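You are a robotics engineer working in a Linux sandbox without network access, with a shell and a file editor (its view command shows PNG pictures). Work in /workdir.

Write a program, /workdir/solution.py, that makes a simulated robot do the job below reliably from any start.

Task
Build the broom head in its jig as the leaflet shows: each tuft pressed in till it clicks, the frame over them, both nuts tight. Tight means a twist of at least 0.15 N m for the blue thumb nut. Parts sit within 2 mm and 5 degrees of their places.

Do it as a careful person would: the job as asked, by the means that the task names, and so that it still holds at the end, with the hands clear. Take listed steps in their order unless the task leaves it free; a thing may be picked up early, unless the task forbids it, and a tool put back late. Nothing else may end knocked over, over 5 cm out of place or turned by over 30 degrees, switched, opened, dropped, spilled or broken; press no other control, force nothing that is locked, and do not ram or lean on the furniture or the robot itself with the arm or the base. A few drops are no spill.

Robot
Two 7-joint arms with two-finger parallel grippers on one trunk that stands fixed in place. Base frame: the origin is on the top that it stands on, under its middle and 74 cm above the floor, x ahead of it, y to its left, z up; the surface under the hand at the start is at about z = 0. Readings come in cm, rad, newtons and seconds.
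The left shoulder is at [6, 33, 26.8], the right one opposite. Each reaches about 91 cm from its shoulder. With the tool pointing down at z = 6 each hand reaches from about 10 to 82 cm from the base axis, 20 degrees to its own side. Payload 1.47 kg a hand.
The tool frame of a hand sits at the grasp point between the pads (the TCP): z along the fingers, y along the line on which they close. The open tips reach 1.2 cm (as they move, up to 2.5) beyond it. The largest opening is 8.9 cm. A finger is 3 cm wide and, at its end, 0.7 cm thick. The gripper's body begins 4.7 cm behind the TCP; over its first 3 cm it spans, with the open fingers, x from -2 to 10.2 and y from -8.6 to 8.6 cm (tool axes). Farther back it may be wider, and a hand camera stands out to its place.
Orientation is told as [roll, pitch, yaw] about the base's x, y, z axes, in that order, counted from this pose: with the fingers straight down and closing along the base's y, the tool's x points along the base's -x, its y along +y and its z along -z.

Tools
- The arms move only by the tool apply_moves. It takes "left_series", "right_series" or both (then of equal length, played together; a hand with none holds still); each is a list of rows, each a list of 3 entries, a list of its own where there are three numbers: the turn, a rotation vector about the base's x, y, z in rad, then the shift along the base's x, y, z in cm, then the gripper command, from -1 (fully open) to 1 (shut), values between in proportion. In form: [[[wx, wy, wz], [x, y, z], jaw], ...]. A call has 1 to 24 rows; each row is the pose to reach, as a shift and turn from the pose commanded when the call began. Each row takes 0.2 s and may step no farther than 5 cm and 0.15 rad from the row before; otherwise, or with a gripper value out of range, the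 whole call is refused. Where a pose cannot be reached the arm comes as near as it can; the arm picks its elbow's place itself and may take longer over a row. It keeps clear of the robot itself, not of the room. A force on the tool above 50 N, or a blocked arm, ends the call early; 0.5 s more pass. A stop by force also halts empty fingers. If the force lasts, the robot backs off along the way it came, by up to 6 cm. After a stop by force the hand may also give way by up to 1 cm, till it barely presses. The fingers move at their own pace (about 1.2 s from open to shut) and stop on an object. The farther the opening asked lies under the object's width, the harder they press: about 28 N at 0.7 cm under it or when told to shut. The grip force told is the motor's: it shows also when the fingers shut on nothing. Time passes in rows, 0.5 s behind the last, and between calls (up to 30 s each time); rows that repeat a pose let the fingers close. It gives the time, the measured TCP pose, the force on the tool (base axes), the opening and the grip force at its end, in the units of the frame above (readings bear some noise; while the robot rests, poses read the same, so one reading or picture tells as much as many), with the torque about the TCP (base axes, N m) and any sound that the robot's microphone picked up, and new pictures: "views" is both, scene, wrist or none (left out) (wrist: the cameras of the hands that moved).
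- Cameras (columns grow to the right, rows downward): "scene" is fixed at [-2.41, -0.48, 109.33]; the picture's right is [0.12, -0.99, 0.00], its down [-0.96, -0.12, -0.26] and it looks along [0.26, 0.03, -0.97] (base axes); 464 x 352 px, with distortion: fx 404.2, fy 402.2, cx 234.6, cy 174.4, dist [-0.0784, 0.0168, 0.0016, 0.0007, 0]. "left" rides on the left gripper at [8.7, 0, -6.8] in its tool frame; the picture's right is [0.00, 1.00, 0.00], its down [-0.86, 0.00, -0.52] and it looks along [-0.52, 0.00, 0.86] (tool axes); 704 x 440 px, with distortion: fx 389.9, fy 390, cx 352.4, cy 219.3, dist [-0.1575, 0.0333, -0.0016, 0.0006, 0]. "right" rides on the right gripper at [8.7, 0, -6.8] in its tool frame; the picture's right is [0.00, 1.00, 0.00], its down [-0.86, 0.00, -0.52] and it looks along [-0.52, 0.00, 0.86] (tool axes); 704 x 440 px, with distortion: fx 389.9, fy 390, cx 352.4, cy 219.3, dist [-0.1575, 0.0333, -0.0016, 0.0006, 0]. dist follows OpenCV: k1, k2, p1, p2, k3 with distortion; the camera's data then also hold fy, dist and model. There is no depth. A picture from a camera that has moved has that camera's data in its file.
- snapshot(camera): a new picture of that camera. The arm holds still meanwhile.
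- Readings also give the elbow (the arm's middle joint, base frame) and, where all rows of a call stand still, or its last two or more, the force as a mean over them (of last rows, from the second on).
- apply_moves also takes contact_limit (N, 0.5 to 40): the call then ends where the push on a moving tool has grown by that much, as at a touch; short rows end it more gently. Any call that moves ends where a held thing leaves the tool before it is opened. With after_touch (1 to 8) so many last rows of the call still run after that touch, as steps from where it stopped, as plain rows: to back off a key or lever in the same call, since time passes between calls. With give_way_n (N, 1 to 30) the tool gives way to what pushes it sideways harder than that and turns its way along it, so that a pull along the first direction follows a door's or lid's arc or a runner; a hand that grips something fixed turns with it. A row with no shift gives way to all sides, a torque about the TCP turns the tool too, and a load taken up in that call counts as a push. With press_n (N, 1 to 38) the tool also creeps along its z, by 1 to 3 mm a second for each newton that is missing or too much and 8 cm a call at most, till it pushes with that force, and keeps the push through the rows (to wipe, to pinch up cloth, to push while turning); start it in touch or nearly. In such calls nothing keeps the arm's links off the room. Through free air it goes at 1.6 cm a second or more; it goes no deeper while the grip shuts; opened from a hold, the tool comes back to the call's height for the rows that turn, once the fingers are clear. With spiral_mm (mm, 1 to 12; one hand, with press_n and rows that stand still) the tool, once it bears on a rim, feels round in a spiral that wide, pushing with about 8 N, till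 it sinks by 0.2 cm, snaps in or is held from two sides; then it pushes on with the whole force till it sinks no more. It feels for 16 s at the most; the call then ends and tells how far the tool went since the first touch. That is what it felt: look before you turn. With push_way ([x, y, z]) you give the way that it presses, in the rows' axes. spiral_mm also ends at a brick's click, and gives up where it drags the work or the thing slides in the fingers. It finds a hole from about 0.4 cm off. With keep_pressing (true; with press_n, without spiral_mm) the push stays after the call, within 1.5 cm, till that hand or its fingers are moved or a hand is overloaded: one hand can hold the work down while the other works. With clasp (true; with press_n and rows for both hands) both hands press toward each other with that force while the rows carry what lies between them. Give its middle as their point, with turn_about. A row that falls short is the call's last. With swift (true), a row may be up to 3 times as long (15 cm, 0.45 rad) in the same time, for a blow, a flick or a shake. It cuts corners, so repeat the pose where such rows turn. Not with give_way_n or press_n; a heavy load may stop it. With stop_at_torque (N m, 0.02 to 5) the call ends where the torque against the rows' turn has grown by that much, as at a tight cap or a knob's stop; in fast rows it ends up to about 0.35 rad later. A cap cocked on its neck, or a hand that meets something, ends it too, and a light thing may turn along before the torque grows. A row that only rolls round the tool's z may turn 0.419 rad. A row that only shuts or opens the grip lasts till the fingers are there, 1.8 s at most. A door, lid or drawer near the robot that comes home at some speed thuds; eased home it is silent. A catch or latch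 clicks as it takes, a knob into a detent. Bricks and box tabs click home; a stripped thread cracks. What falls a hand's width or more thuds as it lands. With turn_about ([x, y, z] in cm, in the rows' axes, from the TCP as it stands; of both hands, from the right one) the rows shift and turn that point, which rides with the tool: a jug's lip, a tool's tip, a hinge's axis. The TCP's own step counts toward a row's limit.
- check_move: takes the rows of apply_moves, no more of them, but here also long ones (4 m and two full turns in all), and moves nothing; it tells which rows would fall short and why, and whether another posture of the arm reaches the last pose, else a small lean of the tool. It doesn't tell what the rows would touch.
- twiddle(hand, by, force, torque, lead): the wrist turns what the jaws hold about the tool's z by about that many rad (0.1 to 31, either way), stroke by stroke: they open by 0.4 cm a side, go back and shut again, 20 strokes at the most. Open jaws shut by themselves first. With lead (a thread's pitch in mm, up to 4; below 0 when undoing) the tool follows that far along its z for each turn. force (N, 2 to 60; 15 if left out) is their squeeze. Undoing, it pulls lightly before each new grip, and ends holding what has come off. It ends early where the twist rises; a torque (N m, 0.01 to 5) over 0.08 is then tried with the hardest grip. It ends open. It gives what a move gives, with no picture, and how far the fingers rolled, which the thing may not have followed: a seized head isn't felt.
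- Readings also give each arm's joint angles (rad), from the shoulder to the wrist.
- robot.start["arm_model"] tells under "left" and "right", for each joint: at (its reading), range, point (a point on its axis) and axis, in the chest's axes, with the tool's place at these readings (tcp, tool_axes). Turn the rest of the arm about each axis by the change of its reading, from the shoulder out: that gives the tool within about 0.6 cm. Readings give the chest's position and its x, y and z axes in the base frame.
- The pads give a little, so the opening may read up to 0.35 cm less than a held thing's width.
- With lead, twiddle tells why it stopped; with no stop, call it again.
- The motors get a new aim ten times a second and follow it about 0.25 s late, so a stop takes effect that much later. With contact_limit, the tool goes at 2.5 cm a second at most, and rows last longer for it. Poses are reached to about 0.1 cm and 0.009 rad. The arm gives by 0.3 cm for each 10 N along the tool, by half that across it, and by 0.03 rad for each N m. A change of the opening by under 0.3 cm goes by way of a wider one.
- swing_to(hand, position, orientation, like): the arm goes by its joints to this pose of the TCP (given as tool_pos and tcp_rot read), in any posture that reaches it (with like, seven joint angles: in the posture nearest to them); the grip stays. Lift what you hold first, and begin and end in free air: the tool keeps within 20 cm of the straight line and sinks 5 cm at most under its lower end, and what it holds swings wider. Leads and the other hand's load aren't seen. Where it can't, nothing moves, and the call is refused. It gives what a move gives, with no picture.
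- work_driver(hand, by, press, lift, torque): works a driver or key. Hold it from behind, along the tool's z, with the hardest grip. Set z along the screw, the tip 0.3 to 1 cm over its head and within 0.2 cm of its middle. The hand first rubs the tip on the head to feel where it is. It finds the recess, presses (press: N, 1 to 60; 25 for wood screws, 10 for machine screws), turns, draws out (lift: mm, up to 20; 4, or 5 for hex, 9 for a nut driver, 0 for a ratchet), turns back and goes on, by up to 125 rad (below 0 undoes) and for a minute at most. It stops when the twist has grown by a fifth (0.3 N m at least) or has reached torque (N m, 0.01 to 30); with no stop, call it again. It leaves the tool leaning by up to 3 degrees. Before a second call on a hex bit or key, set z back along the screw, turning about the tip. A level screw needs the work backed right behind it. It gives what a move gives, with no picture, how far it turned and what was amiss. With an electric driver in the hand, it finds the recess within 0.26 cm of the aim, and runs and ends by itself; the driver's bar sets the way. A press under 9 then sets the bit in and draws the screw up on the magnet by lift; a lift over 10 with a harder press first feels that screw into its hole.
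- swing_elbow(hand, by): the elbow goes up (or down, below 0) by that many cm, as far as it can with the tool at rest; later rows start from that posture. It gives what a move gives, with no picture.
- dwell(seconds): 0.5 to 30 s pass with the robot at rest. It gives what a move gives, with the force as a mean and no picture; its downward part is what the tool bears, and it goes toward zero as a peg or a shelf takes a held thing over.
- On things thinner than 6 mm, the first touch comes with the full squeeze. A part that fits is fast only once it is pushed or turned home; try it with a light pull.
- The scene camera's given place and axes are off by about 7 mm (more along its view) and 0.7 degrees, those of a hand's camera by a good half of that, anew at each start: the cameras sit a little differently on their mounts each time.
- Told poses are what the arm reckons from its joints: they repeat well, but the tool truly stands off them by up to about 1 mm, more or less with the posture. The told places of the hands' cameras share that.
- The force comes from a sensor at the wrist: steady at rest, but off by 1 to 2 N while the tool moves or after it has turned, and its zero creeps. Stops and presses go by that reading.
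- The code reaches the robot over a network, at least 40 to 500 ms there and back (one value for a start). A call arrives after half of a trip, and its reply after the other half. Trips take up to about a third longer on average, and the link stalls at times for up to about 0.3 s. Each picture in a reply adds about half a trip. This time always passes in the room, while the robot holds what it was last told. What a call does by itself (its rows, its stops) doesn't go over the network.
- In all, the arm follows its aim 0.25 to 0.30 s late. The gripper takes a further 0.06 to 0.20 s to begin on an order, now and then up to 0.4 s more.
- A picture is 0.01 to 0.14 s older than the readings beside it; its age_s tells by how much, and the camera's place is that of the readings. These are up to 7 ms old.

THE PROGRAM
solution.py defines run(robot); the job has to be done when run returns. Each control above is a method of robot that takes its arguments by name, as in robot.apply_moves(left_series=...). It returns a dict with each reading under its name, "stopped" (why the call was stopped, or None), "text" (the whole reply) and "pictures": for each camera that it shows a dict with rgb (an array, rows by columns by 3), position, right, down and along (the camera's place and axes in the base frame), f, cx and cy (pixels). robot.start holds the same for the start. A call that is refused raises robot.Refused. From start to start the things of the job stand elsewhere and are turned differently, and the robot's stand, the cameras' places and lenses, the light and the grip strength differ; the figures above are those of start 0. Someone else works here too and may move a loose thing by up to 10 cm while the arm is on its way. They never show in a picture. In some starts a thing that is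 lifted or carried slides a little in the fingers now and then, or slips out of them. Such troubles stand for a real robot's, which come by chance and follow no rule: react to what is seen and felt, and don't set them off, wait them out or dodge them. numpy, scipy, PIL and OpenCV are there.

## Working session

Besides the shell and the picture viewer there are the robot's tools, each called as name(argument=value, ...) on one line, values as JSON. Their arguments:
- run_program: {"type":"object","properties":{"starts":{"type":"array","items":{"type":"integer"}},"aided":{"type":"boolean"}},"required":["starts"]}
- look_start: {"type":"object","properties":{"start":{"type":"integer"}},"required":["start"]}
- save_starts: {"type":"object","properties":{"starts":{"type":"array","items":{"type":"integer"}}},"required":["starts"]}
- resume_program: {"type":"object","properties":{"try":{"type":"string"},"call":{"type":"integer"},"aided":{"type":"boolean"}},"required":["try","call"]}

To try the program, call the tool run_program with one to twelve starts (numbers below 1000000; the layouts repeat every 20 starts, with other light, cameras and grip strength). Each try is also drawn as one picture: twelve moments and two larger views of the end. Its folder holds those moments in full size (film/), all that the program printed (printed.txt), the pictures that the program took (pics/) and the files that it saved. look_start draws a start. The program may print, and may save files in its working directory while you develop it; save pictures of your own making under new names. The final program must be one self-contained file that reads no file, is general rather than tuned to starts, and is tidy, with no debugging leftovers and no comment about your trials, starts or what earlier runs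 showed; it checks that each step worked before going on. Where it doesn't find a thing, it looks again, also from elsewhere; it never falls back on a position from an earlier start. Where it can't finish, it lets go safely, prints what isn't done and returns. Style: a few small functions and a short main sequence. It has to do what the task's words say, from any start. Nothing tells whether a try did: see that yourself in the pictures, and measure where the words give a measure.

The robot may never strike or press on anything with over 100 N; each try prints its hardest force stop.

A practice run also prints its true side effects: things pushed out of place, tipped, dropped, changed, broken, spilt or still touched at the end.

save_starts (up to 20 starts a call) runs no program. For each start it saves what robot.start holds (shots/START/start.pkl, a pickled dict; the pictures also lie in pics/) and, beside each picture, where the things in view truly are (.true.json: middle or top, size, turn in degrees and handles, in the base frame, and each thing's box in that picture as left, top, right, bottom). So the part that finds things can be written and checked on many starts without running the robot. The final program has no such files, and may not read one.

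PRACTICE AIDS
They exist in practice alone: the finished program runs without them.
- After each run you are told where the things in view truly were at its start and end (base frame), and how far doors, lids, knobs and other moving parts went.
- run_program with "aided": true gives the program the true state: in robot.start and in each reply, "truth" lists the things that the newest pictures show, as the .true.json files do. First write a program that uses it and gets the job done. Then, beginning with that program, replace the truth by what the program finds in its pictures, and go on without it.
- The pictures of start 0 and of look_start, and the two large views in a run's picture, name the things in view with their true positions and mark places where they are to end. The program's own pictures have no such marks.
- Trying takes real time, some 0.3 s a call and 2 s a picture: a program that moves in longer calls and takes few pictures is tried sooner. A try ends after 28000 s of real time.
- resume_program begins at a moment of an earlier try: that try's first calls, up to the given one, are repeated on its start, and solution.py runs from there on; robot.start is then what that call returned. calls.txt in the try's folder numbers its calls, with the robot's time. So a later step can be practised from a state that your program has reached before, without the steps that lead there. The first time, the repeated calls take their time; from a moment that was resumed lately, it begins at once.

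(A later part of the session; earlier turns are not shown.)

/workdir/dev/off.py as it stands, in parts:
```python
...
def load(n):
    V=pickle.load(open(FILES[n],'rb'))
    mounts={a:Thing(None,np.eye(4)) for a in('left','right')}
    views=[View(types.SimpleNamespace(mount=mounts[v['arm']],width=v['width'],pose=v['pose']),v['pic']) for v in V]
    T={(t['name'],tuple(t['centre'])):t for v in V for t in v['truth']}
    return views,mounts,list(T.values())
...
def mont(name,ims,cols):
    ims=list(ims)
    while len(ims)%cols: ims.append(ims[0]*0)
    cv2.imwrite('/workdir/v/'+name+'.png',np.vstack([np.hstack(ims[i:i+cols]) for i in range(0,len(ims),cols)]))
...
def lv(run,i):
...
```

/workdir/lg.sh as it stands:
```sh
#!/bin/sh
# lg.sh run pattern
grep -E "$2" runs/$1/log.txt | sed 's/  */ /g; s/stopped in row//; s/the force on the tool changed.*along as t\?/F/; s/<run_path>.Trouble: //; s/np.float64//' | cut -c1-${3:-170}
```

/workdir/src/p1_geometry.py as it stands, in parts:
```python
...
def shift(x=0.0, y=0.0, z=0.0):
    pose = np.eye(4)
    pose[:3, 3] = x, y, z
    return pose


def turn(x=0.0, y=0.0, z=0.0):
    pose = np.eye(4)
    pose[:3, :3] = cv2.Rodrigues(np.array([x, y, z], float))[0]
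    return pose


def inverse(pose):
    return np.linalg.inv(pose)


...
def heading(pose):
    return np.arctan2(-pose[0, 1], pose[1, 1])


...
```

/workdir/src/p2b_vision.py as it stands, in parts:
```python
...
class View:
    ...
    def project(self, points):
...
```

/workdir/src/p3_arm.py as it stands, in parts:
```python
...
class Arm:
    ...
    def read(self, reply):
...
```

run_program(starts=[60,62,63,64,66,68,69,70,71,72,73,78], aided=true)

```text
start 60: the program ran to its end; ended at 1787 s after 1031 calls; force stops 0; side effects: none; picture: runs/015_start60/film.png
truly, at the start (base frame, cm): white clamp frame middle [30.0, 5.0, 3.4], turned -90.0 degrees; black bristle tuft middle [35.4, 35.3, 5.2], turned 90.0 degrees; black bristle tuft middle [33.7, 48.2, 4.3], turned 87.0 degrees; black bristle tuft middle [47.2, 26.4, 5.2], turned -54.0 degrees; black bristle tuft middle [48.4, 31.8, 5.2], turned 124.0 degrees; yellow bristle tuft middle [52.8, -24.7, 4.3], turned 98.0 degrees; yellow bristle tuft middle [19.1, -28.9, 4.3], turned 97.0 degrees; yellow bristle tuft middle [33.7, -38.0, 4.3], turned -116.0 degrees; yellow bristle tuft middle [23.3, -22.0, 4.3], turned -117.0 degrees; blue thumb nut middle [43.6, 22.9, 1.2], turned -178.0 degrees; blue thumb nut middle [50.7, -17.7, 1.0], turned -61.0 degrees; red broom block middle [39.5, 5.0, 6.7], turned -90.0 degrees; yellow tuft board middle [37.5, -25.5, 1.0], turned -90.0 degrees; broom jig middle [35.5, 5.0, 3.4], turned -90.0 degrees; broom head leaflet middle [62.3, 12.6, 13.3], turned -90.0 degrees; black tuft board middle [38.8, 34.3, 1.0], turned -91.0 degrees
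truly, at the end (base frame, cm): white clamp frame middle [30.0, 5.0, 3.4], turned -90.0 degrees; black bristle tuft middle [38.9, 24.4, 2.0], turned -78.0 degrees; black bristle tuft middle [39.5, -1.5, 11.2], turned -90.0 degrees; black bristle tuft middle [39.5, 11.5, 11.2], turned -91.0 degrees; black bristle tuft middle [39.5, -4.1, 11.2], turned -90.0 degrees; yellow bristle tuft middle [39.5, 6.3, 11.2], turned -90.0 degrees; yellow bristle tuft middle [39.5, 8.9, 11.2], turned -90.0 degrees; yellow bristle tuft middle [39.5, 3.7, 11.2], turned -90.0 degrees; yellow bristle tuft middle [39.5, 1.1, 11.2], turned 90.0 degrees; blue thumb nut middle [43.6, 22.9, 1.2], turned -176.0 degrees; blue thumb nut middle [50.7, -17.7, 1.0], turned -61.0 degrees; orange t-shirt middle [41.1, 67.9, 3.5], its own corners (two of the hem, then the upper outer ends) [[38.3, 64.5, 0.6], [39.4, 70.3, 0.5], [37.9, 76.5, 0.5], [44.8, 63.1, 0.5]], the middle of its top edge [42.7, 73.5, 2.6], 20% lying open; blue washing tub middle [40.0, 68.0, 3.5], turned -90.0 degrees; dish cloth middle [11.6, 69.4, 0.0], its own corners [[-1.2, 82.4, 0.1], [-1.6, 57.5, 0.1], [23.6, 56.8, 0.1], [24.1, 81.7, 0.1]], 100% lying open; yellow tuft board middle [37.5, -25.5, 1.0], turned -90.0 degrees; black tuft board middle [38.8, 34.3, 1.0], turned -91.0 degrees
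Trouble with a black tuft: the left hand did not get there. stopped (left hand): the held thing left the tool; the commanded pose is now the measured one
Trouble with a black tuft: none is in sight and in reach
Trouble with a black tuft: none is in sight and in reach
Trouble with a black tuft: none is in sight and in reach
Trouble with a black tuft: none is in sight and in reach
Trouble with a black tuft: none is in sight and in reach
Trouble with a black tuft: none is in sight and in reach
Trouble with a black tuft: none is in sight and in reach
Trouble with a black tuft: none is in sight and in reach
Not fitted: black tuft, clamp frame, thumb nut, thumb nut

start 62: the program ran to its end; ended at 1820 s after 1146 calls; force stops 0; side effects: none; picture: runs/015_start62/film.png
truly, at the start (base frame, cm): white clamp frame middle [30.0, -5.0, 3.4], turned -90.0 degrees; black bristle tuft middle [22.7, 17.5, 4.3], turned 72.0 degrees; black bristle tuft middle [38.9, 17.7, 5.2], turned -86.0 degrees; black bristle tuft middle [51.7, 34.4, 4.3], turned 140.0 degrees; black bristle tuft middle [33.5, 31.0, 5.2], turned -95.0 degrees; yellow bristle tuft middle [46.5, -33.9, 5.2], turned -108.0 degrees; yellow bristle tuft middle [33.4, -32.1, 5.2], turned 2.0 degrees; yellow bristle tuft middle [28.5, -41.7, 5.2], turned -90.0 degrees; yellow bristle tuft middle [23.1, -32.2, 4.3], turned 58.0 degrees; blue thumb nut middle [21.5, 25.1, 1.0], turned -76.0 degrees; blue thumb nut middle [47.8, -39.0, 1.9], turned -90.0 degrees; yellow tuft board middle [37.5, -35.5, 1.0], turned -90.0 degrees; red broom block middle [39.5, -5.0, 6.7], turned -90.0 degrees; broom jig middle [35.5, -5.0, 3.4], turned -90.0 degrees; broom head leaflet middle [61.5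, -10.8, 13.3], turned -88.0 degrees
truly, at the end (base frame, cm): white clamp frame middle [39.4, -4.9, 8.9], turned -90.0 degrees; black bristle tuft middle [39.5, 4.1, 11.2], turned 90.0 degrees; black bristle tuft middle [39.5, -11.5, 11.2], turned 90.0 degrees; black bristle tuft middle [39.5, -14.1, 11.2], turned 90.0 degrees; black bristle tuft middle [39.5, 1.5, 11.2], turned -90.0 degrees; yellow bristle tuft middle [39.5, -6.3, 11.2], turned -90.0 degrees; yellow bristle tuft middle [39.5, -3.7, 11.2], turned 90.0 degrees; yellow bristle tuft middle [39.5, -8.9, 11.2], turned 90.0 degrees; yellow bristle tuft middle [39.5, -1.1, 11.2], turned 90.0 degrees; blue thumb nut middle [39.5, -19.2, 10.5], turned 151.0 degrees; blue thumb nut middle [39.6, 9.2, 10.5], turned 54.0 degrees; orange t-shirt middle [41.1, 57.9, 3.5], its own corners (two of the hem, then the upper outer ends) [[38.3, 54.5, 0.6], [39.4, 60.3, 0.5], [37.9, 66.5, 0.5], [44.8, 53.1, 0.5]], the middle of its top edge [42.7, 63.5, 2.6], 20% lying open; blue washing tub middle [40.0, 58.0, 3.5], turned -90.0 degrees; dish cloth middle [11.6, 59.4, 0.0], its own corners [[-1.2, 72.4, 0.1], [-1.6, 47.5, 0.1], [23.7, 46.8, 0.1], [24.1, 71.7, 0.1]], 100% lying open; yellow tuft board middle [37.5, -35.5, 1.0], turned -90.0 degrees; black tuft board middle [37.5, 25.5, 1.0], turned -90.0 degrees
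The broom head is built.

start 63: the program ran to its end; ended at 2646 s after 1699 calls; force stops 1, the hardest at 50 N; side effects: none; picture: runs/015_start63/film.png
truly, at the start (base frame, cm): white clamp frame middle [30.0, -5.0, 3.4], turned -90.0 degrees; black bristle tuft middle [50.6, 7.6, 4.3], turned -149.0 degrees; black bristle tuft middle [42.3, 36.4, 4.3], turned 147.0 degrees; black bristle tuft middle [22.3, 31.0, 4.3], turned 17.0 degrees; black bristle tuft middle [34.7, 39.5, 4.3], turned -177.0 degrees; yellow bristle tuft middle [51.3, -9.0, 4.3], turned -176.0 degrees; yellow bristle tuft middle [50.9, -27.1, 4.3], turned 9.0 degrees; yellow bristle tuft middle [52.9, -33.1, 1.2], turned 44.0 degrees; yellow bristle tuft middle [50.2, -48.8, 4.3], turned 0.0 degrees; blue thumb nut middle [29.8, 27.1, 1.9], turned 75.0 degrees; blue thumb nut middle [20.9, -7.6, 1.0], turned -94.0 degrees; red broom block middle [39.5, -5.0, 6.7], turned -90.0 degrees; broom jig middle [35.5, -5.0, 3.4], turned -90.0 degrees; broom head leaflet middle [64.0, -5.0, 13.3], turned -90.0 degrees; yellow tuft board middle [37.5, -35.5, 1.0], turned -90.0 degrees; black tuft board middle [37.7, 23.6, 1.0], turned -90.0 degrees
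truly, at the end (base frame, cm): white clamp frame middle [39.7, -5.0, 8.9], turned -90.0 degrees; black bristle tuft middle [39.7, 1.5, 11.2], turned 90.0 degrees; black bristle tuft middle [39.6, -11.5, 11.2], turned 89.0 degrees; black bristle tuft middle [39.7, 4.1, 11.2], turned 90.0 degrees; black bristle tuft middle [39.6, -14.1, 11.2], turned -91.0 degrees; yellow bristle tuft middle [39.6, -8.9, 11.2], turned -90.0 degrees; yellow bristle tuft middle [39.6, -3.7, 11.2], turned 90.0 degrees; yellow bristle tuft middle [39.6, -1.1, 11.2], turned 89.0 degrees; yellow bristle tuft middle [39.6, -6.3, 11.2], turned 89.0 degrees; blue thumb nut middle [39.5, -19.2, 10.5], turned 134.0 degrees; blue thumb nut middle [39.7, 9.2, 10.5], turned 35.0 degrees; orange t-shirt middle [41.1, 57.9, 3.5], its own corners (two of the hem, then the upper outer ends) [[38.3, 54.5, 0.6], [39.4, 60.3, 0.5], [37.9, 66.5, 0.5], [44.8, 53.1, 0.5]], the middle of its top edge [42.7, 63.5, 2.6], 20% lying open; blue washing tub middle [40.0, 58.0, 3.5], turned -90.0 degrees; dish cloth middle [11.6, 59.4, 0.0], its own corners [[-1.2, 72.4, 0.1], [-1.6, 47.5, 0.1], [23.7, 46.8, 0.1], [24.1, 71.7, 0.1]], 100% lying open; yellow tuft board middle [37.5, -35.5, 1.0], turned -90.0 degrees; black tuft board middle [37.7, 23.6, 1.0], turned -90.0 degrees
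Trouble with a yellow tuft: the right hand was stopped in row 8 (right hand): the force on the tool passed its limit at 50 N (the readings are from after the stop); the commanded pose is now the measured one
Trouble with a yellow tuft: it is no longer where it was
Trouble with a yellow tuft: the right hand was stopped in row 7 (right hand): the held thing left the tool; the commanded pose is now the measured one
The broom head is built.

start 64: the program ran to its end; ended at 1861 s after 1290 calls; force stops 0; side effects: none; picture: runs/015_start64/film.png
truly, at the start (base frame, cm): white clamp frame middle [25.0, 10.0, 3.4], turned -90.0 degrees; black bristle tuft middle [23.5, 35.3, 5.2], turned -47.0 degrees; black bristle tuft middle [32.4, 51.6, 4.3], turned 6.0 degrees; black bristle tuft middle [45.9, 44.8, 4.3], turned -54.0 degrees; black bristle tuft middle [31.9, 32.2, 5.2], turned -134.0 degrees; yellow bristle tuft middle [11.7, 6.8, 4.3], turned -12.0 degrees; yellow bristle tuft middle [44.9, -34.9, 4.3], turned 114.0 degrees; yellow bristle tuft middle [8.6, -18.6, 4.3], turned 85.0 degrees; yellow bristle tuft middle [37.5, -10.4, 4.3], turned -67.0 degrees; blue thumb nut middle [15.3, 23.9, 1.0], turned 114.0 degrees; blue thumb nut middle [46.1, -27.8, 1.0], turned 109.0 degrees; red broom block middle [34.5, 10.0, 6.7], turned -90.0 degrees; broom jig middle [30.5, 10.0, 3.4], turned -90.0 degrees; broom head leaflet middle [58.9, 17.9, 13.3], turned -89.0 degrees; yellow tuft board middle [32.5, -20.5, 1.0], turned -90.0 degrees; black tuft board middle [32.5, 40.5, 1.0], turned -90.0 degrees
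truly, at the end (base frame, cm): white clamp frame middle [34.4, 9.9, 8.9], turned -91.0 degrees; black bristle tuft middle [34.5, 19.0, 11.2], turned 89.0 degrees; black bristle tuft middle [34.4, 0.8, 11.2], turned -90.0 degrees; black bristle tuft middle [34.4, 3.4, 11.2], turned 90.0 degrees; black bristle tuft middle [34.5, 16.4, 11.2], turned -90.0 degrees; yellow bristle tuft middle [34.5, 11.2, 11.2], turned 90.0 degrees; yellow bristle tuft middle [34.5, 13.8, 11.2], turned 90.0 degrees; yellow bristle tuft middle [34.4, 6.0, 11.2], turned 89.0 degrees; yellow bristle tuft middle [34.5, 8.6, 11.2], turned -90.0 degrees; blue thumb nut middle [34.3, -4.3, 10.5], turned -131.0 degrees; blue thumb nut middle [34.6, 24.1, 10.5], turned -72.0 degrees; blue washing tub middle [35.0, 73.0, 3.5], turned -90.0 degrees; black tuft board middle [32.5, 40.5, 1.0], turned -90.0 degrees; yellow tuft board middle [32.5, -20.5, 1.0], turned -90.0 degrees
Trouble with a yellow tuft: the right hand did not get there. stopped (right hand): the held thing left the tool; the commanded pose is now the measured one
The broom head is built.

start 66: the program ran to its end; ended at 2043 s after 1311 calls; force stops 0; side effects: none; picture: runs/015_start66/film.png
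truly, at the start (base frame, cm): white clamp frame middle [25.0, 10.0, 3.4], turned -90.0 degrees; black bristle tuft middle [42.4, 30.1, 4.3], turned -112.0 degrees; black bristle tuft middle [38.0, 53.4, 4.3], turned 67.0 degrees; black bristle tuft middle [24.0, 48.5, 5.2], turned -3.0 degrees; black bristle tuft middle [18.3, 34.1, 4.3], turned -130.0 degrees; yellow bristle tuft middle [17.9, -20.9, 4.3], turned -20.0 degrees; yellow bristle tuft middle [23.2, -10.5, 4.3], turned 61.0 degrees; yellow bristle tuft middle [47.3, -17.4, 4.3], turned 151.0 degrees; yellow bristle tuft middle [48.2, -29.9, 4.3], turned 134.0 degrees; blue thumb nut middle [35.0, 31.0, 1.5], turned -14.0 degrees; blue thumb nut middle [29.3, -34.5, 1.0], turned 5.0 degrees; red broom block middle [34.5, 10.0, 6.7], turned -90.0 degrees; broom head leaflet middle [58.0, 15.0, 13.3], turned -91.0 degrees; broom jig middle [30.5, 10.0, 3.4], turned -90.0 degrees; black tuft board middle [32.5, 40.5, 1.0], turned -90.0 degrees; yellow tuft board middle [32.5, -20.5, 1.0], turned -90.0 degrees
truly, at the end (base frame, cm): white clamp frame middle [34.5, 10.0, 8.9], turned -91.0 degrees; black bristle tuft middle [34.4, 0.9, 11.2], turned 90.0 degrees; black bristle tuft middle [34.4, 3.5, 11.2], turned 90.0 degrees; black bristle tuft middle [34.5, 16.5, 11.2], turned 89.0 degrees; black bristle tuft middle [34.5, 19.1, 11.2], turned -90.0 degrees; yellow bristle tuft middle [34.5, 13.9, 11.2], turned -91.0 degrees; yellow bristle tuft middle [34.5, 6.1, 11.2], turned -90.0 degrees; yellow bristle tuft middle [34.5, 11.3, 11.2], turned -90.0 degrees; yellow bristle tuft middle [34.5, 8.7, 11.2], turned -90.0 degrees; blue thumb nut middle [34.4, -4.2, 10.5], turned 58.0 degrees; blue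 thumb nut middle [34.5, 24.2, 10.5], turned -52.0 degrees; orange t-shirt middle [36.1, 72.9, 3.5], its own corners (two of the hem, then the upper outer ends) [[33.3, 69.5, 0.6], [34.4, 75.3, 0.5], [32.9, 81.5, 0.5], [39.8, 68.1, 0.5]], the middle of its top edge [37.7, 78.5, 2.6], 20% lying open; blue washing tub middle [35.0, 73.0, 3.5], turned -90.0 degrees; black tuft board middle [32.5, 40.5, 1.0], turned -90.0 degrees; yellow tuft board middle [32.5, -20.5, 1.0], turned -90.0 degrees; dish cloth middle [6.6, 74.4, 0.0], its own corners [[-6.2, 87.4, 0.1], [-6.6, 62.5, 0.1], [18.6, 61.8, 0.1], [19.1, 86.7, 0.1]], 100% lying open
Trouble with a thumb nut: the fingers missed it
The broom head is built.

start 68: the program ran to its end; ended at 1490 s after 1053 calls; force stops 0; side effects: none; picture: runs/015_start68/film.png
truly, at the start (base frame, cm): white clamp frame middle [30.0, 5.0, 3.4], turned -90.0 degrees; black bristle tuft middle [38.5, 24.8, 4.3], turned 121.0 degrees; black bristle tuft middle [29.5, 42.1, 5.2], turned -37.0 degrees; black bristle tuft middle [35.8, 36.4, 5.2], turned 91.0 degrees; black bristle tuft middle [22.3, 27.2, 4.3], turned 115.0 degrees; yellow bristle tuft middle [48.8, 9.5, 4.3], turned -4.0 degrees; yellow bristle tuft middle [21.7, -29.8, 4.3], turned -34.0 degrees; yellow bristle tuft middle [46.6, -24.0, 5.2], turned 92.0 degrees; yellow bristle tuft middle [31.3, -37.3, 4.3], turned 176.0 degrees; blue thumb nut middle [50.2, 45.5, 1.0], turned -77.0 degrees; blue thumb nut middle [49.0, -3.4, 1.0], turned 62.0 degrees; red broom block middle [39.5, 5.0, 6.7], turned -90.0 degrees; broom jig middle [35.5, 5.0, 3.4], turned -90.0 degrees; broom head leaflet middle [62.4, -1.8, 13.3], turned -90.0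 degrees; yellow tuft board middle [37.5, -25.5, 1.0], turned -90.0 degrees; black tuft board middle [37.5, 35.5, 1.0], turned -90.0 degrees
truly, at the end (base frame, cm): white clamp frame middle [39.4, 5.0, 8.9], turned -91.0 degrees; black bristle tuft middle [39.5, 11.5, 11.2], turned 90.0 degrees; black bristle tuft middle [39.4, -4.1, 11.2], turned -90.0 degrees; black bristle tuft middle [39.4, -1.5, 11.2], turned 90.0 degrees; black bristle tuft middle [39.5, 14.1, 11.2], turned 89.0 degrees; yellow bristle tuft middle [39.5, 8.9, 11.2], turned -91.0 degrees; yellow bristle tuft middle [39.4, 1.1, 11.2], turned -91.0 degrees; yellow bristle tuft middle [39.4, 3.7, 11.2], turned 90.0 degrees; yellow bristle tuft middle [39.5, 6.3, 11.2], turned -91.0 degrees; blue thumb nut middle [39.6, 19.2, 10.5], turned -152.0 degrees; blue thumb nut middle [39.3, -9.2, 10.5], turned -38.0 degrees; orange t-shirt middle [41.1, 67.9, 3.5], its own corners (two of the hem, then the upper outer ends) [[38.3, 64.5, 0.6], [39.4, 70.3, 0.5], [37.9, 76.5, 0.5], [44.8, 63.1, 0.5]], the middle of its top edge [42.7, 73.5, 2.6], 20% lying open; blue washing tub middle [40.0, 68.0, 3.5], turned -90.0 degrees; dish cloth middle [11.6, 69.4, 0.0], its own corners [[-1.1, 82.4, 0.1], [-1.6, 57.5, 0.1], [23.7, 56.8, 0.1], [24.1, 81.7, 0.1]], 100% lying open; black tuft board middle [37.5, 35.5, 1.0], turned -90.0 degrees; yellow tuft board middle [37.5, -25.5, 1.0], turned -90.0 degrees
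The broom head is built.

start 69: the program ran to its end; ended at 2198 s after 1348 calls; force stops 0; side effects: none; picture: runs/015_start69/film.png
truly, at the start (base frame, cm): white clamp frame middle [25.0, 0.0, 3.4], turned -90.0 degrees; black bristle tuft middle [34.3, 32.3, 5.2], turned 175.0 degrees; black bristle tuft middle [17.4, 27.7, 4.3], turned 75.0 degrees; black bristle tuft middle [19.2, 21.1, 4.3], turned -51.0 degrees; black bristle tuft middle [37.2, 40.4, 4.3], turned 153.0 degrees; yellow bristle tuft middle [45.9, -43.4, 4.3], turned 128.0 degrees; yellow bristle tuft middle [17.5, -30.3, 4.3], turned 172.0 degrees; yellow bristle tuft middle [22.1, -36.1, 5.2], turned -157.0 degrees; yellow bristle tuft middle [49.8, -26.5, 1.6], turned -87.0 degrees; blue thumb nut middle [46.9, 44.1, 1.0], turned 57.0 degrees; blue thumb nut middle [33.1, -42.4, 1.0], turned 83.0 degrees; red broom block middle [34.5, 0.0, 6.7], turned -90.0 degrees; yellow tuft board middle [32.5, -30.5, 1.0], turned -90.0 degrees; broom jig middle [30.5, 0.0, 3.4], turned -90.0 degrees; broom head leaflet middle [58.0, 2.9, 13.3], turned -91.0 degrees; black tuft board middle [32.5, 30.5, 1.0], turned -90.0 degrees
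truly, at the end (base frame, cm): white clamp frame middle [34.4, 0.0, 8.9], turned -90.0 degrees; black bristle tuft middle [34.5, -6.5, 11.2], turned 90.0 degrees; black bristle tuft middle [34.5, 9.1, 11.2], turned -90.0 degrees; black bristle tuft middle [34.5, 6.5, 11.2], turned -90.0 degrees; black bristle tuft middle [34.5, -9.1, 11.2], turned 90.0 degrees; yellow bristle tuft middle [34.5, -1.3, 11.2], turned -90.0 degrees; yellow bristle tuft middle [34.5, -3.9, 11.2], turned -90.0 degrees; yellow bristle tuft middle [34.5, 1.3, 11.2], turned -90.0 degrees; yellow bristle tuft middle [34.5, 3.9, 11.2], turned -90.0 degrees; blue thumb nut middle [34.5, 14.2, 10.5], turned 99.0 degrees; blue thumb nut middle [34.4, -14.2, 10.5], turned -32.0 degrees; orange t-shirt middle [36.1, 62.9, 3.5], its own corners (two of the hem, then the upper outer ends) [[33.3, 59.5, 0.6], [34.4, 65.3, 0.5], [32.9, 71.5, 0.5], [39.8, 58.1, 0.5]], the middle of its top edge [37.7, 68.5, 2.6], 20% lying open; blue washing tub middle [35.0, 63.0, 3.5], turned -90.0 degrees; dish cloth middle [6.6, 64.4, 0.0], its own corners [[-6.2, 77.4, 0.1], [-6.6, 52.5, 0.1], [18.6, 51.8, 0.1], [19.1, 76.7, 0.1]], 100% lying open; black tuft board middle [32.5, 30.5, 1.0], turned -90.0 degrees; yellow tuft board middle [32.5, -30.5, 1.0], turned -90.0 degrees
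Trouble with a yellow tuft: it slipped out of the fingers
The broom head is built.

start 70: the program ran to its end; ended at 1442 s after 996 calls; force stops 0; side effects: none; picture: runs/015_start70/film.png
truly, at the start (base frame, cm): white clamp frame middle [30.0, -5.0, 3.4], turned -90.0 degrees; black bristle tuft middle [34.9, 14.7, 4.3], turned -174.0 degrees; black bristle tuft middle [23.9, 37.8, 4.3], turned 179.0 degrees; black bristle tuft middle [45.7, 17.6, 5.2], turned -39.0 degrees; black bristle tuft middle [31.9, 38.0, 4.3], turned 39.0 degrees; yellow bristle tuft middle [34.7, -32.1, 5.2], turned -60.0 degrees; yellow bristle tuft middle [32.8, -25.1, 4.3], turned 66.0 degrees; yellow bristle tuft middle [46.8, -43.6, 5.2], turned 162.0 degrees; yellow bristle tuft middle [51.8, -38.3, 4.3], turned -106.0 degrees; blue thumb nut middle [47.4, 35.1, 1.5], turned -16.0 degrees; blue thumb nut middle [24.6, -33.2, 1.0], turned 156.0 degrees; red broom block middle [39.5, -5.0, 6.7], turned -90.0 degrees; broom jig middle [35.5, -5.0, 3.4], turned -90.0 degrees; black tuft board middle [37.5, 25.5, 1.0], turned -90.0 degrees; broom head leaflet middle [64.0, -9.8, 13.3], turned -86.0 degrees; yellow tuft board middle [39.3, -36.0, 1.0], turned -88.0 degrees
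truly, at the end (base frame, cm): white clamp frame middle [39.6, -5.0, 8.9], turned -91.0 degrees; black bristle tuft middle [39.6, 1.5, 11.2], turned 89.0 degrees; black bristle tuft middle [39.6, 4.1, 11.2], turned -90.0 degrees; black bristle tuft middle [39.5, -11.5, 11.2], turned 90.0 degrees; black bristle tuft middle [39.5, -14.1, 11.2], turned -90.0 degrees; yellow bristle tuft middle [39.5, -8.9, 11.2], turned -90.0 degrees; yellow bristle tuft middle [39.6, -1.1, 11.2], turned -90.0 degrees; yellow bristle tuft middle [39.5, -6.3, 11.2], turned 90.0 degrees; yellow bristle tuft middle [39.5, -3.7, 11.2], turned -90.0 degrees; blue thumb nut middle [39.6, 9.2, 10.5], turned 43.0 degrees; blue thumb nut middle [39.5, -19.2, 10.5], turned -53.0 degrees; orange t-shirt middle [41.1, 57.9, 3.5], its own corners (two of the hem, then the upper outer ends) [[38.3, 54.5, 0.6], [39.4, 60.3, 0.5], [37.9, 66.5, 0.5], [44.8, 53.1, 0.5]], the middle of its top edge [42.7, 63.5, 2.6], 20% lying open; blue washing tub middle [40.0, 58.0, 3.5], turned -90.0 degrees; dish cloth middle [11.6, 59.4, 0.0], its own corners [[-1.1, 72.4, 0.1], [-1.6, 47.5, 0.1], [23.7, 46.8, 0.1], [24.1, 71.7, 0.1]], 100% lying open; yellow tuft board middle [39.3, -36.0, 1.0], turned -88.0 degrees; black tuft board middle [37.5, 25.5, 1.0], turned -90.0 degrees
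The broom head is built.

start 71: the program ran to its end; ended at 1575 s after 902 calls; force stops 0; side effects: none; picture: runs/015_start71/film.png
truly, at the start (base frame, cm): white clamp frame middle [30.0, 15.0, 3.4], turned -90.0 degrees; black bristle tuft middle [21.9, 58.1, 1.2], turned -35.0 degrees; black bristle tuft middle [50.7, 32.9, 4.3], turned 8.0 degrees; black bristle tuft middle [32.0, 58.4, 4.3], turned -25.0 degrees; black bristle tuft middle [44.2, 35.8, 4.3], turned 66.0 degrees; yellow bristle tuft middle [52.1, -10.1, 4.3], turned 19.0 degrees; yellow bristle tuft middle [19.5, -5.6, 4.3], turned 109.0 degrees; yellow bristle tuft middle [24.0, -12.8, 4.3], turned -108.0 degrees; yellow bristle tuft middle [36.3, -30.1, 4.3], turned -31.0 degrees; blue thumb nut middle [22.1, 37.6, 1.0], turned -56.0 degrees; blue thumb nut middle [34.4, -14.9, 1.9], turned 154.0 degrees; red broom block middle [39.5, 15.0, 6.7], turned -90.0 degrees; broom jig middle [35.5, 15.0, 3.4], turned -90.0 degrees; broom head leaflet middle [64.0, 15.8, 13.3], turned -91.0 degrees; black tuft board middle [37.5, 45.5, 1.0], turned -90.0 degrees; yellow tuft board middle [37.5, -15.5, 1.0], turned -90.0 degrees
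truly, at the end (base frame, cm): white clamp frame middle [39.5, 15.0, 8.9], turned -90.0 degrees; black bristle tuft middle [39.5, 24.1, 11.2], turned -90.0 degrees; black bristle tuft middle [39.5, 5.9, 11.2], turned 90.0 degrees; black bristle tuft middle [39.5, 8.5, 11.2], turned -90.0 degrees; black bristle tuft middle [39.5, 21.5, 11.2], turned 89.0 degrees; yellow bristle tuft middle [39.5, 18.9, 11.2], turned -90.0 degrees; yellow bristle tuft middle [39.5, 16.3, 11.2], turned 90.0 degrees; yellow bristle tuft middle [39.5, 11.1, 11.2], turned 90.0 degrees; yellow bristle tuft middle [39.5, 13.7, 11.2], turned -90.0 degrees; blue thumb nut middle [39.4, 0.8, 10.5], turned -78.0 degrees; blue thumb nut middle [39.5, 29.2, 10.5], turned -123.0 degrees; black tuft board middle [37.5, 45.5, 1.0], turned -90.0 degrees; orange t-shirt middle [41.1, 77.9, 3.5], its own corners (two of the hem, then the upper outer ends) [[38.3, 74.5, 0.6], [39.4, 80.3, 0.5], [37.9, 86.5, 0.5], [44.8, 73.1, 0.5]], the middle of its top edge [42.6, 83.5, 2.6], 20% lying open; blue washing tub middle [40.0, 78.0, 3.5], turned -90.0 degrees; yellow tuft board middle [37.5, -15.5, 1.0], turned -90.0 degrees; dish cloth middle [11.6, 79.4, 0.0], its own corners [[-1.2, 92.4, 0.1], [-1.6, 67.5, 0.1], [23.6, 66.8, 0.1], [24.1, 91.7, 0.1]], 100% lying open
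The broom head is built.

start 72: the program ran to its end; ended at 1989 s after 1478 calls; force stops 0; side effects: none; picture: runs/015_start72/film.png
truly, at the start (base frame, cm): white clamp frame middle [30.0, 5.0, 3.4], turned -90.0 degrees; black bristle tuft middle [27.4, 42.0, 5.2], turned 159.0 degrees; black bristle tuft middle [44.3, 43.3, 5.2], turned -120.0 degrees; black bristle tuft middle [31.6, 25.5, 4.3], turned 118.0 degrees; black bristle tuft middle [52.9, 31.2, 4.3], turned 114.0 degrees; yellow bristle tuft middle [49.4, 5.7, 4.3], turned -173.0 degrees; yellow bristle tuft middle [48.1, -22.4, 5.2], turned 130.0 degrees; yellow bristle tuft middle [29.0, -33.5, 5.2], turned 131.0 degrees; yellow bristle tuft middle [37.8, -40.4, 4.3], turned -115.0 degrees; blue thumb nut middle [42.5, 24.2, 1.2], turned -167.0 degrees; blue thumb nut middle [23.6, -21.5, 1.0], turned -169.0 degrees; yellow tuft board middle [38.9, -25.9, 1.0], turned -93.0 degrees; red broom block middle [39.5, 5.0, 6.7], turned -90.0 degrees; broom jig middle [35.5, 5.0, 3.4], turned -90.0 degrees; broom head leaflet middle [63.5, 6.1, 13.3], turned -86.0 degrees; black tuft board middle [37.5, 35.5, 1.0], turned -90.0 degrees
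truly, at the end (base frame, cm): white clamp frame middle [39.3, 4.9, 8.9], turned -90.0 degrees; black bristle tuft middle [39.5, 14.1, 11.2], turned -90.0 degrees; black bristle tuft middle [39.4, -1.5, 11.2], turned 90.0 degrees; black bristle tuft middle [39.4, 11.5, 11.2], turned 90.0 degrees; black bristle tuft middle [39.4, -4.1, 11.2], turned -90.0 degrees; yellow bristle tuft middle [39.4, 8.9, 11.2], turned 90.0 degrees; yellow bristle tuft middle [39.4, 6.3, 11.2], turned 89.0 degrees; yellow bristle tuft middle [39.4, 1.1, 11.2], turned -90.0 degrees; yellow bristle tuft middle [39.4, 3.7, 11.2], turned 90.0 degrees; blue thumb nut middle [39.4, -9.2, 10.5], turned 42.0 degrees; blue thumb nut middle [39.5, 19.2, 10.5], turned 179.0 degrees; orange t-shirt middle [41.1, 67.9, 3.5], its own corners (two of the hem, then the upper outer ends) [[38.3, 64.5, 0.6], [39.4, 70.3, 0.5], [37.9, 76.5, 0.5], [44.8, 63.1, 0.5]], the middle of its top edge [42.7, 73.5, 2.6], 20% lying open; blue washing tub middle [40.0, 68.0, 3.5], turned -90.0 degrees; dish cloth middle [11.6, 69.4, 0.0], its own corners [[-1.1, 82.4, 0.1], [-1.6, 57.5, 0.1], [23.7, 56.8, 0.1], [24.1, 81.7, 0.1]], 100% lying open; black tuft board middle [37.5, 35.5, 1.0], turned -90.0 degrees; yellow tuft board middle [38.9, -25.9, 1.0], turned -93.0 degrees
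Trouble with a thumb nut: the right hand did not get there. stopped (right hand): the held thing left the tool; the commanded pose is now the measured one
Trouble with a thumb nut: the right hand was stopped in row 3 (right hand): the held thing left the tool; the commanded pose is now the measured one
The broom head is built.

start 73: the program ran to its end; ended at 3135 s after 2028 calls; force stops 1, the hardest at 52 N; side effects: none; picture: runs/015_start73/film.png
truly, at the start (base frame, cm): white clamp frame middle [25.0, -10.0, 3.4], turned -90.0 degrees; black bristle tuft middle [47.5, 17.1, 1.2], turned 160.0 degrees; black bristle tuft middle [33.6, 34.1, 2.7], turned 139.0 degrees; black bristle tuft middle [40.7, 29.2, 5.2], turned 123.0 degrees; black bristle tuft middle [32.2, 13.7, 5.2], turned -2.0 degrees; yellow bristle tuft middle [17.5, -43.1, 4.3], turned -125.0 degrees; yellow bristle tuft middle [24.8, -35.0, 5.2], turned -180.0 degrees; yellow bristle tuft middle [44.1, -15.6, 4.3], turned 145.0 degrees; yellow bristle tuft middle [44.0, -22.4, 4.3], turned -9.0 degrees; blue thumb nut middle [41.5, 10.0, 1.2], turned -162.0 degrees; blue thumb nut middle [35.1, -36.9, 1.9], turned 78.0 degrees; red broom block middle [34.5, -10.0, 6.7], turned -90.0 degrees; broom jig middle [30.5, -10.0, 3.4], turned -90.0 degrees; black tuft board middle [32.4, 21.7, 1.0], turned -95.0 degrees; yellow tuft board middle [33.8, -39.5, 1.0], turned -91.0 degrees; broom head leaflet middle [58.9, -10.1, 13.3], turned -87.0 degrees
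truly, at the end (base frame, cm): white clamp frame middle [34.3, -10.0, 8.9], turned -90.0 degrees; black bristle tuft middle [34.4, -0.9, 11.2], turned -90.0 degrees; black bristle tuft middle [34.4, -3.5, 11.2], turned -90.0 degrees; black bristle tuft middle [34.4, -16.5, 11.2], turned 90.0 degrees; black bristle tuft middle [34.4, -19.1, 11.2], turned -90.0 degrees; yellow bristle tuft middle [34.4, -6.1, 11.2], turned -90.0 degrees; yellow bristle tuft middle [34.4, -13.9, 11.2], turned -90.0 degrees; yellow bristle tuft middle [34.4, -8.7, 11.2], turned -90.0 degrees; yellow bristle tuft middle [34.4, -11.3, 11.2], turned 90.0 degrees; blue thumb nut middle [34.4, -24.2, 10.5], turned -93.0 degrees; blue thumb nut middle [34.4, 4.2, 10.5], turned -117.0 degrees; orange t-shirt middle [36.1, 53.0, 3.5], its own corners (two of the hem, then the upper outer ends) [[33.3, 49.6, 0.6], [34.4, 55.4, 0.5], [32.9, 61.6, 0.5], [39.8, 48.1, 0.5]], the middle of its top edge [37.7, 58.6, 2.6], 20% lying open; blue washing tub middle [35.0, 53.1, 3.5], turned -90.0 degrees; yellow tuft board middle [33.8, -39.5, 1.0], turned -91.0 degrees; black tuft board middle [32.4, 21.7, 1.0], turned -95.0 degrees
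Trouble with a yellow tuft: the right hand did not get there. stopped (right hand): the held thing left the tool; the commanded pose is now the measured one
Trouble with a black tuft: the left hand was stopped in row 6 (left hand): the held thing left the tool; the commanded pose is now the measured one
Trouble with a black tuft: the left hand was stopped in row 6 (left hand): the force on the tool passed its limit at 52 N (the readings are from after the stop); the commanded pose is now the measured one
Trouble with a black tuft: it is no longer where it was
Trouble with a thumb nut: the left hand did not get there. 
The broom head is built.

start 78: the program ran to its end; ended at 1662 s after 1073 calls; force stops 0; side effects: none; picture: runs/015_start78/film.png
truly, at the start (base frame, cm): white clamp frame middle [30.0, -5.0, 3.4], turned -90.0 degrees; black bristle tuft middle [50.7, 29.6, 4.3], turned 45.0 degrees; black bristle tuft middle [52.2, 21.0, 4.3], turned -30.0 degrees; black bristle tuft middle [22.0, 18.7, 4.3], turned 160.0 degrees; black bristle tuft middle [43.7, 14.5, 4.3], turned 83.0 degrees; yellow bristle tuft middle [42.2, -48.9, 4.3], turned 79.0 degrees; yellow bristle tuft middle [49.4, -18.7, 4.3], turned -147.0 degrees; yellow bristle tuft middle [32.4, -25.1, 4.3], turned 68.0 degrees; yellow bristle tuft middle [14.7, -24.2, 4.3], turned 98.0 degrees; blue thumb nut middle [40.3, 22.3, 1.9], turned -149.0 degrees; blue thumb nut middle [21.6, -32.4, 1.0], turned 0.0 degrees; red broom block middle [39.5, -5.0, 6.7], turned -90.0 degrees; yellow tuft board middle [37.5, -35.5, 1.0], turned -90.0 degrees; broom jig middle [35.5, -5.0, 3.4], turned -90.0 degrees; broom head leaflet middle [64.0, -11.5, 13.3], turned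 -92.0 degrees; black tuft board middle [37.5, 25.5, 1.0], turned -90.0 degrees
truly, at the end (base frame, cm): white clamp frame middle [39.4, -4.9, 8.9], turned -90.0 degrees; black bristle tuft middle [39.4, -11.5, 11.2], turned 89.0 degrees; black bristle tuft middle [39.4, -14.1, 11.2], turned 90.0 degrees; black bristle tuft middle [39.5, 4.1, 11.2], turned -90.0 degrees; black bristle tuft middle [39.5, 1.5, 11.2], turned 90.0 degrees; yellow bristle tuft middle [39.5, -6.3, 11.2], turned -90.0 degrees; yellow bristle tuft middle [39.5, -3.7, 11.2], turned 90.0 degrees; yellow bristle tuft middle [39.4, -8.9, 11.2], turned 90.0 degrees; yellow bristle tuft middle [39.5, -1.1, 11.2], turned -90.0 degrees; blue thumb nut middle [39.5, 9.2, 10.5], turned -167.0 degrees; blue thumb nut middle [39.4, -19.2, 10.5], turned -40.0 degrees; orange t-shirt middle [41.1, 57.9, 3.5], its own corners (two of the hem, then the upper outer ends) [[38.3, 54.5, 0.6], [39.4, 60.3, 0.5], [37.9, 66.5, 0.5], [44.8, 53.1, 0.5]], the middle of its top edge [42.7, 63.5, 2.6], 20% lying open; blue washing tub middle [40.0, 58.0, 3.5], turned -90.0 degrees; dish cloth middle [11.6, 59.4, 0.0], its own corners [[-1.2, 72.4, 0.1], [-1.6, 47.5, 0.1], [23.7, 46.8, 0.1], [24.1, 71.7, 0.1]], 100% lying open; yellow tuft board middle [37.5, -35.5, 1.0], turned -90.0 degrees; black tuft board middle [37.5, 25.5, 1.0], turned -90.0 degrees
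The broom head is built.
```

```bash
cd /workdir; cp -r src src_015; ./lg.sh 015_start60 "MOUNT 7|SURVEY|\* black|TROUBLE" 110 | tail -22 | head -12; for r in 63 73; do echo == $r; grep -B7 -A3 "passed its limit" runs/015_start$r/log.txt | grep -v '\*' | sed 's/  */ /g; s/the force on the tool//; s/the commanded pose.*one//' | cut -c1-170 | head -12; done
```

```text
 504 836 * black tuft [47.14 26.33 5.2 ] err [-0.06 -0.07 0. ] tilt 0/0 dyaw -1
 558 950 MOUNT 7 black tuft [ 0. 9.1 11.2]
 558 950 TROUBLE v86 [0.82] none is in sight and in reach ['mount', 'fetch', 'plan_grasp']
 625 1043 SURVEY v87-102 block [39.44 4.99] err [-0.06 -0.01 -6.7 ] tilt 0/0 dyaw -0 loose 3 mounted 7
 625 1043 TROUBLE v102 [0.58] none is in sight and in reach ['mount', 'fetch', 'plan_grasp']
 693 1146 SURVEY v103-118 block [39.47 5. ] loose 3 mounted 7
 693 1146 TROUBLE v118 [0.48] none is in sight and in reach ['mount', 'fetch', 'plan_grasp']
 761 1267 SURVEY v119-134 block [39.45 4.99] err [-0.05 -0.01 -6.7 ] tilt 0/0 dyaw -0 loose 4 mounted 7
 761 1267 * black tuft [38.97 24.37 1.87] err [ 0.07 -0.03 -0.13] tilt 88/89 dyaw 13
 761 1267 TROUBLE v134 [0.62] none is in sight and in reach ['mount', 'fetch', 'plan_grasp']
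 825 1386 SURVEY v135-149 block [39.46 4.97] err [-0.04 -0.03 -6.7 ] tilt 0/0 dyaw -0 loose 4 mounted 7
 825 1386 * black tuft [38.92 24.34 1.97] err [ 0.02 -0.06 -0.03] tilt 88/88 dyaw 31
== 63
 316 484 take right yellow tuft [ 52.93 -33.06 1.13] tilt 90 tool 30 effort 8.4 room 1.8
 319 516 . r None stopped in row 8 (right hand):  passed its limit at 50 N (the readings are from after the stop); the commanded pose is now the me [57.36, -29.73, 13.31]
 319 516 TROUBLE v57 [] <run_path>.Trouble: the right hand was stopped in row 8 (right hand):  passed its limit at 50 N (the readings are from after the stop);  ['mount',
 386 599 head 0.91 [-0. 0.01] -0.04 
 386 599 SURVEY v58-72 block [39.47 -4.91] loose 9 mounted 2
== 73
 912 1412 SURVEY v133-147 block [34.53 -9.92] err [-0.07 0.08 -6.7 ] tilt 0/0 dyaw 0 loose 5 mounted 6
 912 1412 take left black tuft [47.93 17.3 0.99] tilt 91 tool 30 effort 10.3 room 1.8
 917 1450 . l None stopped in row 6 (left hand):  passed its limit at 52 N (the readings are from after the stop); the commanded pose is now the mea [51.94, 15.72, 20.93]
 917 1450 TROUBLE v147 [] <run_path>.Trouble: the left hand was stopped in row 6 (left hand):  passed its limit at 52 N (the readings are from after the stop);  ['mount',
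 986 1538 head 0.84 [-0.01 -0.02] 0.04 
 986 1538 SURVEY v148-163 block [34.52 -9.94] loose 5 mounted 6
```

```bash
cd /workdir && for r in 63 73; do echo == $r; grep  "passed its limit" runs/015_start$r/log.txt | head -1 | sed 's/.*now the me//'; ./lg.sh 015_start$r "take |TROUBLE|set_down|taken" 140 | grep -v "tilt 0 tool 0" | grep -A9 -m1 "passed its" | tail -9; done; sed -n 316,321p runs/015_start63/calls.txt | cut -c1-300;  sed -n 912,918p runs/015_start73/calls.txt | cut -c1-300; python3 - <<'E'
exec(open('/workdir/dev/off.py').read())
for r in sorted(glob.glob('/workdir/runs/015_*')):
    n=int(r[-2:])%20
    import json
    T=[t for f in glob.glob(f'shots/{n}/pics/*.true.json') for t in (lambda d:d if isinstance(d,list) else d['things'])(json.load(open(f))) if 'leaflet' in t['name']][0]
    P=shift(*T['centre'][:2])@turn(z=np.radians(T['yaw']+90))@shift(-9.65)
    out=[]
    for f in sorted(glob.glob(r+'/state*.pkl')):
        d=pickle.load(open(f,'rb')); p=d['lists'][1][0][1]; e=inverse(P)@p; s='(%.1f %.1f %.0f)'%(e[0,3],e[1,3],np.degrees(heading(e)))
        if s not in out: out.append(s)
    print(r[-2:],P[:2,3],*out)
E
```

```text
== 63
 [57.36, -29.73, 13.31] [-3.4, -0.4, 3.5]
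 386 599 take right yellow tuft [19.78 2.05 1.56] tilt 94 tool 38 effort 8.2 room 1.8
 397 635 taken v73 [0.78] w 2.27 err [-0.03 -0.04 0.02] tilt 95/95 dyaw 9
 397 635 set_down [18. 6.82 4.3 ]
 490 777 taken v91 [0.79] w 2.43 err [ 0.02 0. -0.02] tilt 1/0 dyaw -0
 525 825 take right yellow tuft [ 52.94 -33.01 1.14] tilt 91 tool 1 effort 4.1 room 1.8
 538 855 taken v95 [0.76] w 2.48 err [ 0.06 0.06 -0.08] tilt 90/90 dyaw -12
 538 855 set_down [ 43.98 -48.92 1.19]
 618 963 take right yellow tuft [ 43.97 -48.82 1.12] tilt 91 tool 30 effort 6.2 room 1.8
 623 988 TROUBLE v113 [0.0] it is no longer where it was ['mount', 'fetch', 'take']
== 73
a [51.94, 15.72, 20.93] [-0.9, -1.6, -8.1]
 986 1538 take left black tuft [33.57 34.21 2.77] tilt 72 tool 27 effort 8.5 room 1.8
 999 1588 taken v164 [0.47] w 2.2 err [-0.08 0.11 -0.05] tilt 73/72 dyaw 37
 999 1588 set_down [50.52 31.13 4.3 ]
1086 1710 taken v181 [0.74] w 2.43 err [-0.09 0.04 0.03] tilt 1/0 dyaw -0
1101 1737 take right black tuft [47.93 17.29 1.01] tilt 90 tool 4 effort 6.3 room 1.8
1115 1767 taken v183 [0.57] w 2.47 err [ 0.05 0.09 -0.31] tilt 91/90 dyaw -10
1115 1767 set_down [ 50.59 -39.27 1.31]
1195 1867 take right black tuft [ 50.77 -39.14 0.97] tilt 91 tool 30 effort 6.8 room 1.8
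1200 1890 TROUBLE v201 [0.13] it is no longer where it was ['mount', 'fetch', 'take']
316 483.7 s snapshot
317 509.7 s apply_moves
318 512.9 s swing_to
319 516.2 s apply_moves
320 517.4 s apply_moves
321 518.9 s apply_moves
912 1412.5 s snapshot
913 1442.7 s apply_moves
914 1444.7 s swing_to
915 1445.6 s apply_moves
916 1448.3 s swing_to
917 1450.1 s apply_moves
918 1451.3 s apply_moves
60 [52.65 12.6 ] (0.2 -1.1 1) (0.1 -3.6 0) (0.7 -2.6 1) (0.6 -1.5 0)
62 [ 51.86 -11.14] (0.5 -0.4 1) (0.3 -4.3 1) (0.4 -1.9 1) (0.4 -1.9 2) (0.4 -2.8 1)
63 [54.35 -5.  ] (0.5 0.4 1) (0.5 -2.9 1) (2.0 0.1 1) (2.0 -3.4 1) (16.9 0.1 0) (1.5 0.1 1)
64 [49.25 17.83] (0.5 -0.8 0) (0.6 -0.3 0) (0.6 -0.9 2) (0.5 -2.9 2) (0.6 -0.3 2)
66 [48.35 15.17] (0.5 -0.2 1) (0.0 -3.6 1) (0.5 -2.1 2) (0.4 -0.1 1) (0.5 -0.6 2) (0.5 -1.9 2)
68 [52.75 -1.8 ] (0.5 -0.2 0) (0.0 -4.1 0) (0.6 -4.6 1) (0.6 -2.0 1) (0.5 -2.5 0)
69 [48.35  3.07] (0.5 -0.3 1) (0.5 -4.0 1) (0.5 -1.9 1) (0.5 -3.9 1) (0.4 -0.4 -0) (0.5 -2.0 1) (0.4 -0.5 -0)
70 [ 54.37 -10.47] (0.5 -0.2 2) (0.4 -0.5 2) (16.6 -5.1 -4)
71 [54.35 15.97] (0.4 -0.0 1) (0.4 0.1 1) (16.4 1.4 1)
72 [53.87  5.53] (0.4 -0.3 2) (0.2 -3.9 2) (0.3 -2.9 0) (0.3 -3.0 0) (0.5 0.0 0) (0.2 -4.4 2)
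73 [ 49.26 -10.61] (0.5 -0.4 1) (0.5 -1.8 1) (0.5 -1.7 1) (2.0 -0.4 -2) (1.9 -1.9 -2) (16.5 -0.7 -3)
78 [ 54.36 -11.16] (0.5 -0.3 2) (0.4 -0.2 1) (17.0 -1.6 1) (0.5 -2.1 2)
```

```bash
cd /workdir && python3 - <<'E'
exec(open('/workdir/dev/off.py').read())
V=[lv('015_start63',i) for i in range(1,17)]
ims=[cv2.resize(v.picture['rgb'][::-1,::-1,::-1],(352,220)) for v in V]
mont('a',ims,4)
E
```

```text
(no output)
```

View /workdir/v/a.png

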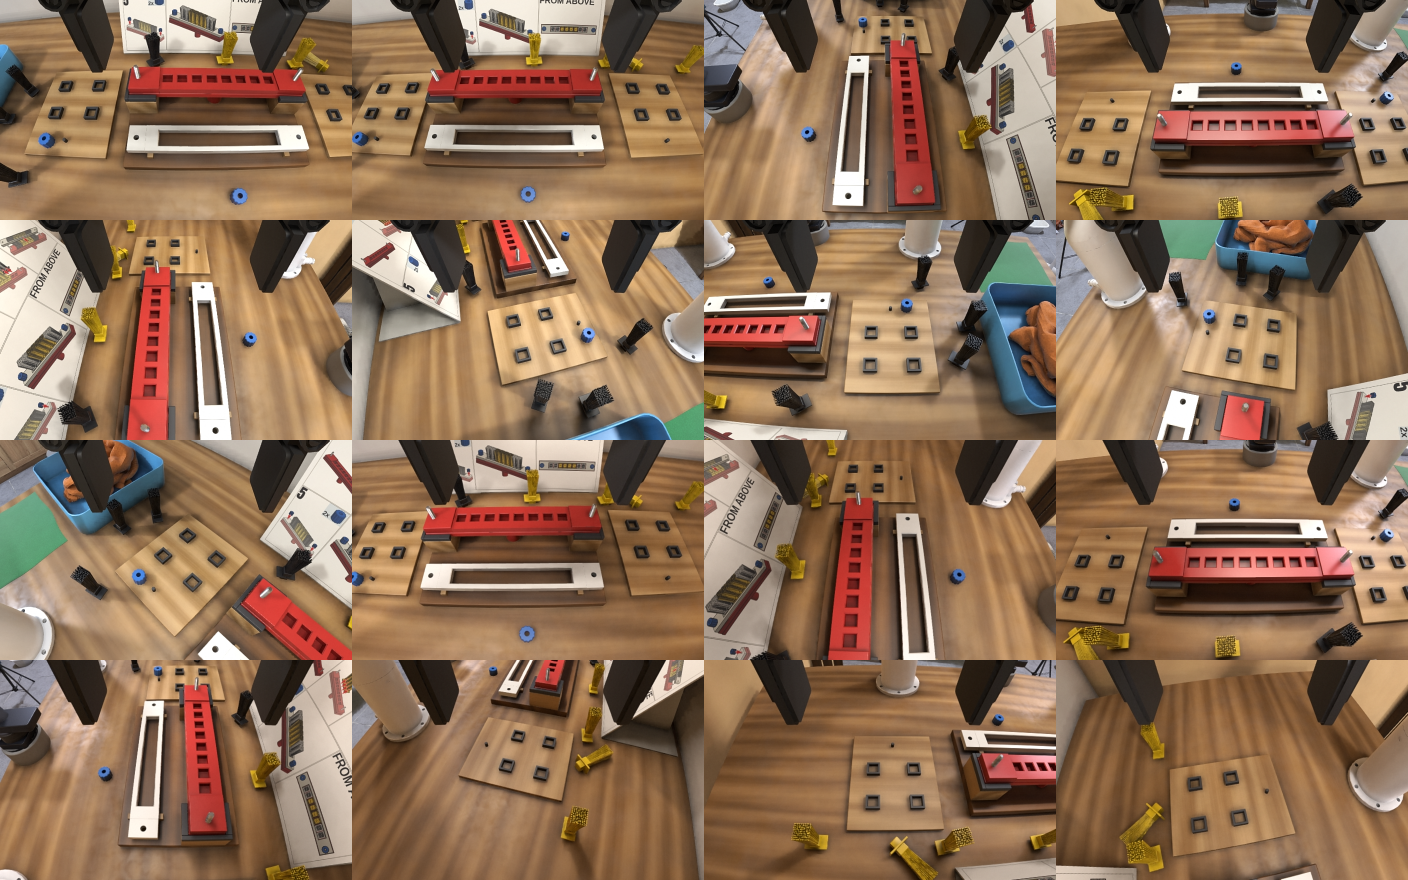

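```bash
cd /workdir && cat dev/t13.py; python3 - <<'E'
exec(open('/workdir/dev/off.py').read())
P=np.array([38.9,24.4,2.0]); ims=[]
for i in range(87,135):
    v=lv('015_start60',i); c=v.project(P)
    if 20<c[0]<684 and 20<c[1]<420:
        im=cv2.getRectSubPix(v.picture['rgb'][:,:,::-1].copy(),(200,200),tuple(map(float,c)))[::-1,::-1].copy()
        cv2.putText(im,str(i),(2,14),0,.5,(0,255,0)); ims.append(im)
mont('a',ims[:28],7)
E
```

```text
__name__='x'
exec(open('/workdir/dev/t9.py').read())
n=int(sys.argv[1]); c=np.array(list(map(float,sys.argv[2:5])))
b,T=bench_for(n); views=b.look_round(b.arms[0],0)+b.look_round(b.arms[1],0)
def wire(v,things,c,size=330,scale=2):
    im=cv2.resize(v.picture['rgb'][:,:,::-1],None,fx=scale,fy=scale,interpolation=cv2.INTER_CUBIC)
    for t in things:
        for s in t.shape.solids:
            q=(v.project(v.contour(moved(t.pose,s)))+.5)*scale-.5
            cv2.polylines(im,[np.round(q*8).astype(np.int32)],True,(0,255,0),1,cv2.LINE_AA,3)
    return cv2.getRectSubPix(im,(size,size),tuple(map(float,np.round((v.project(c)+.5)*scale)+.5)))
vs=[v for v in views if v.shows(c,[])]
vs=sorted(vs,key=lambda v:np.linalg.norm(v.told[:3,3]-c))[:6]
th=[t for t in b.things() if t.distance(c)<4 and t.shape not in(BENCH_TOP,)] if len(sys.argv)>5 else []
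mont('a',[wire(v,th,c) for v in vs],3)
```

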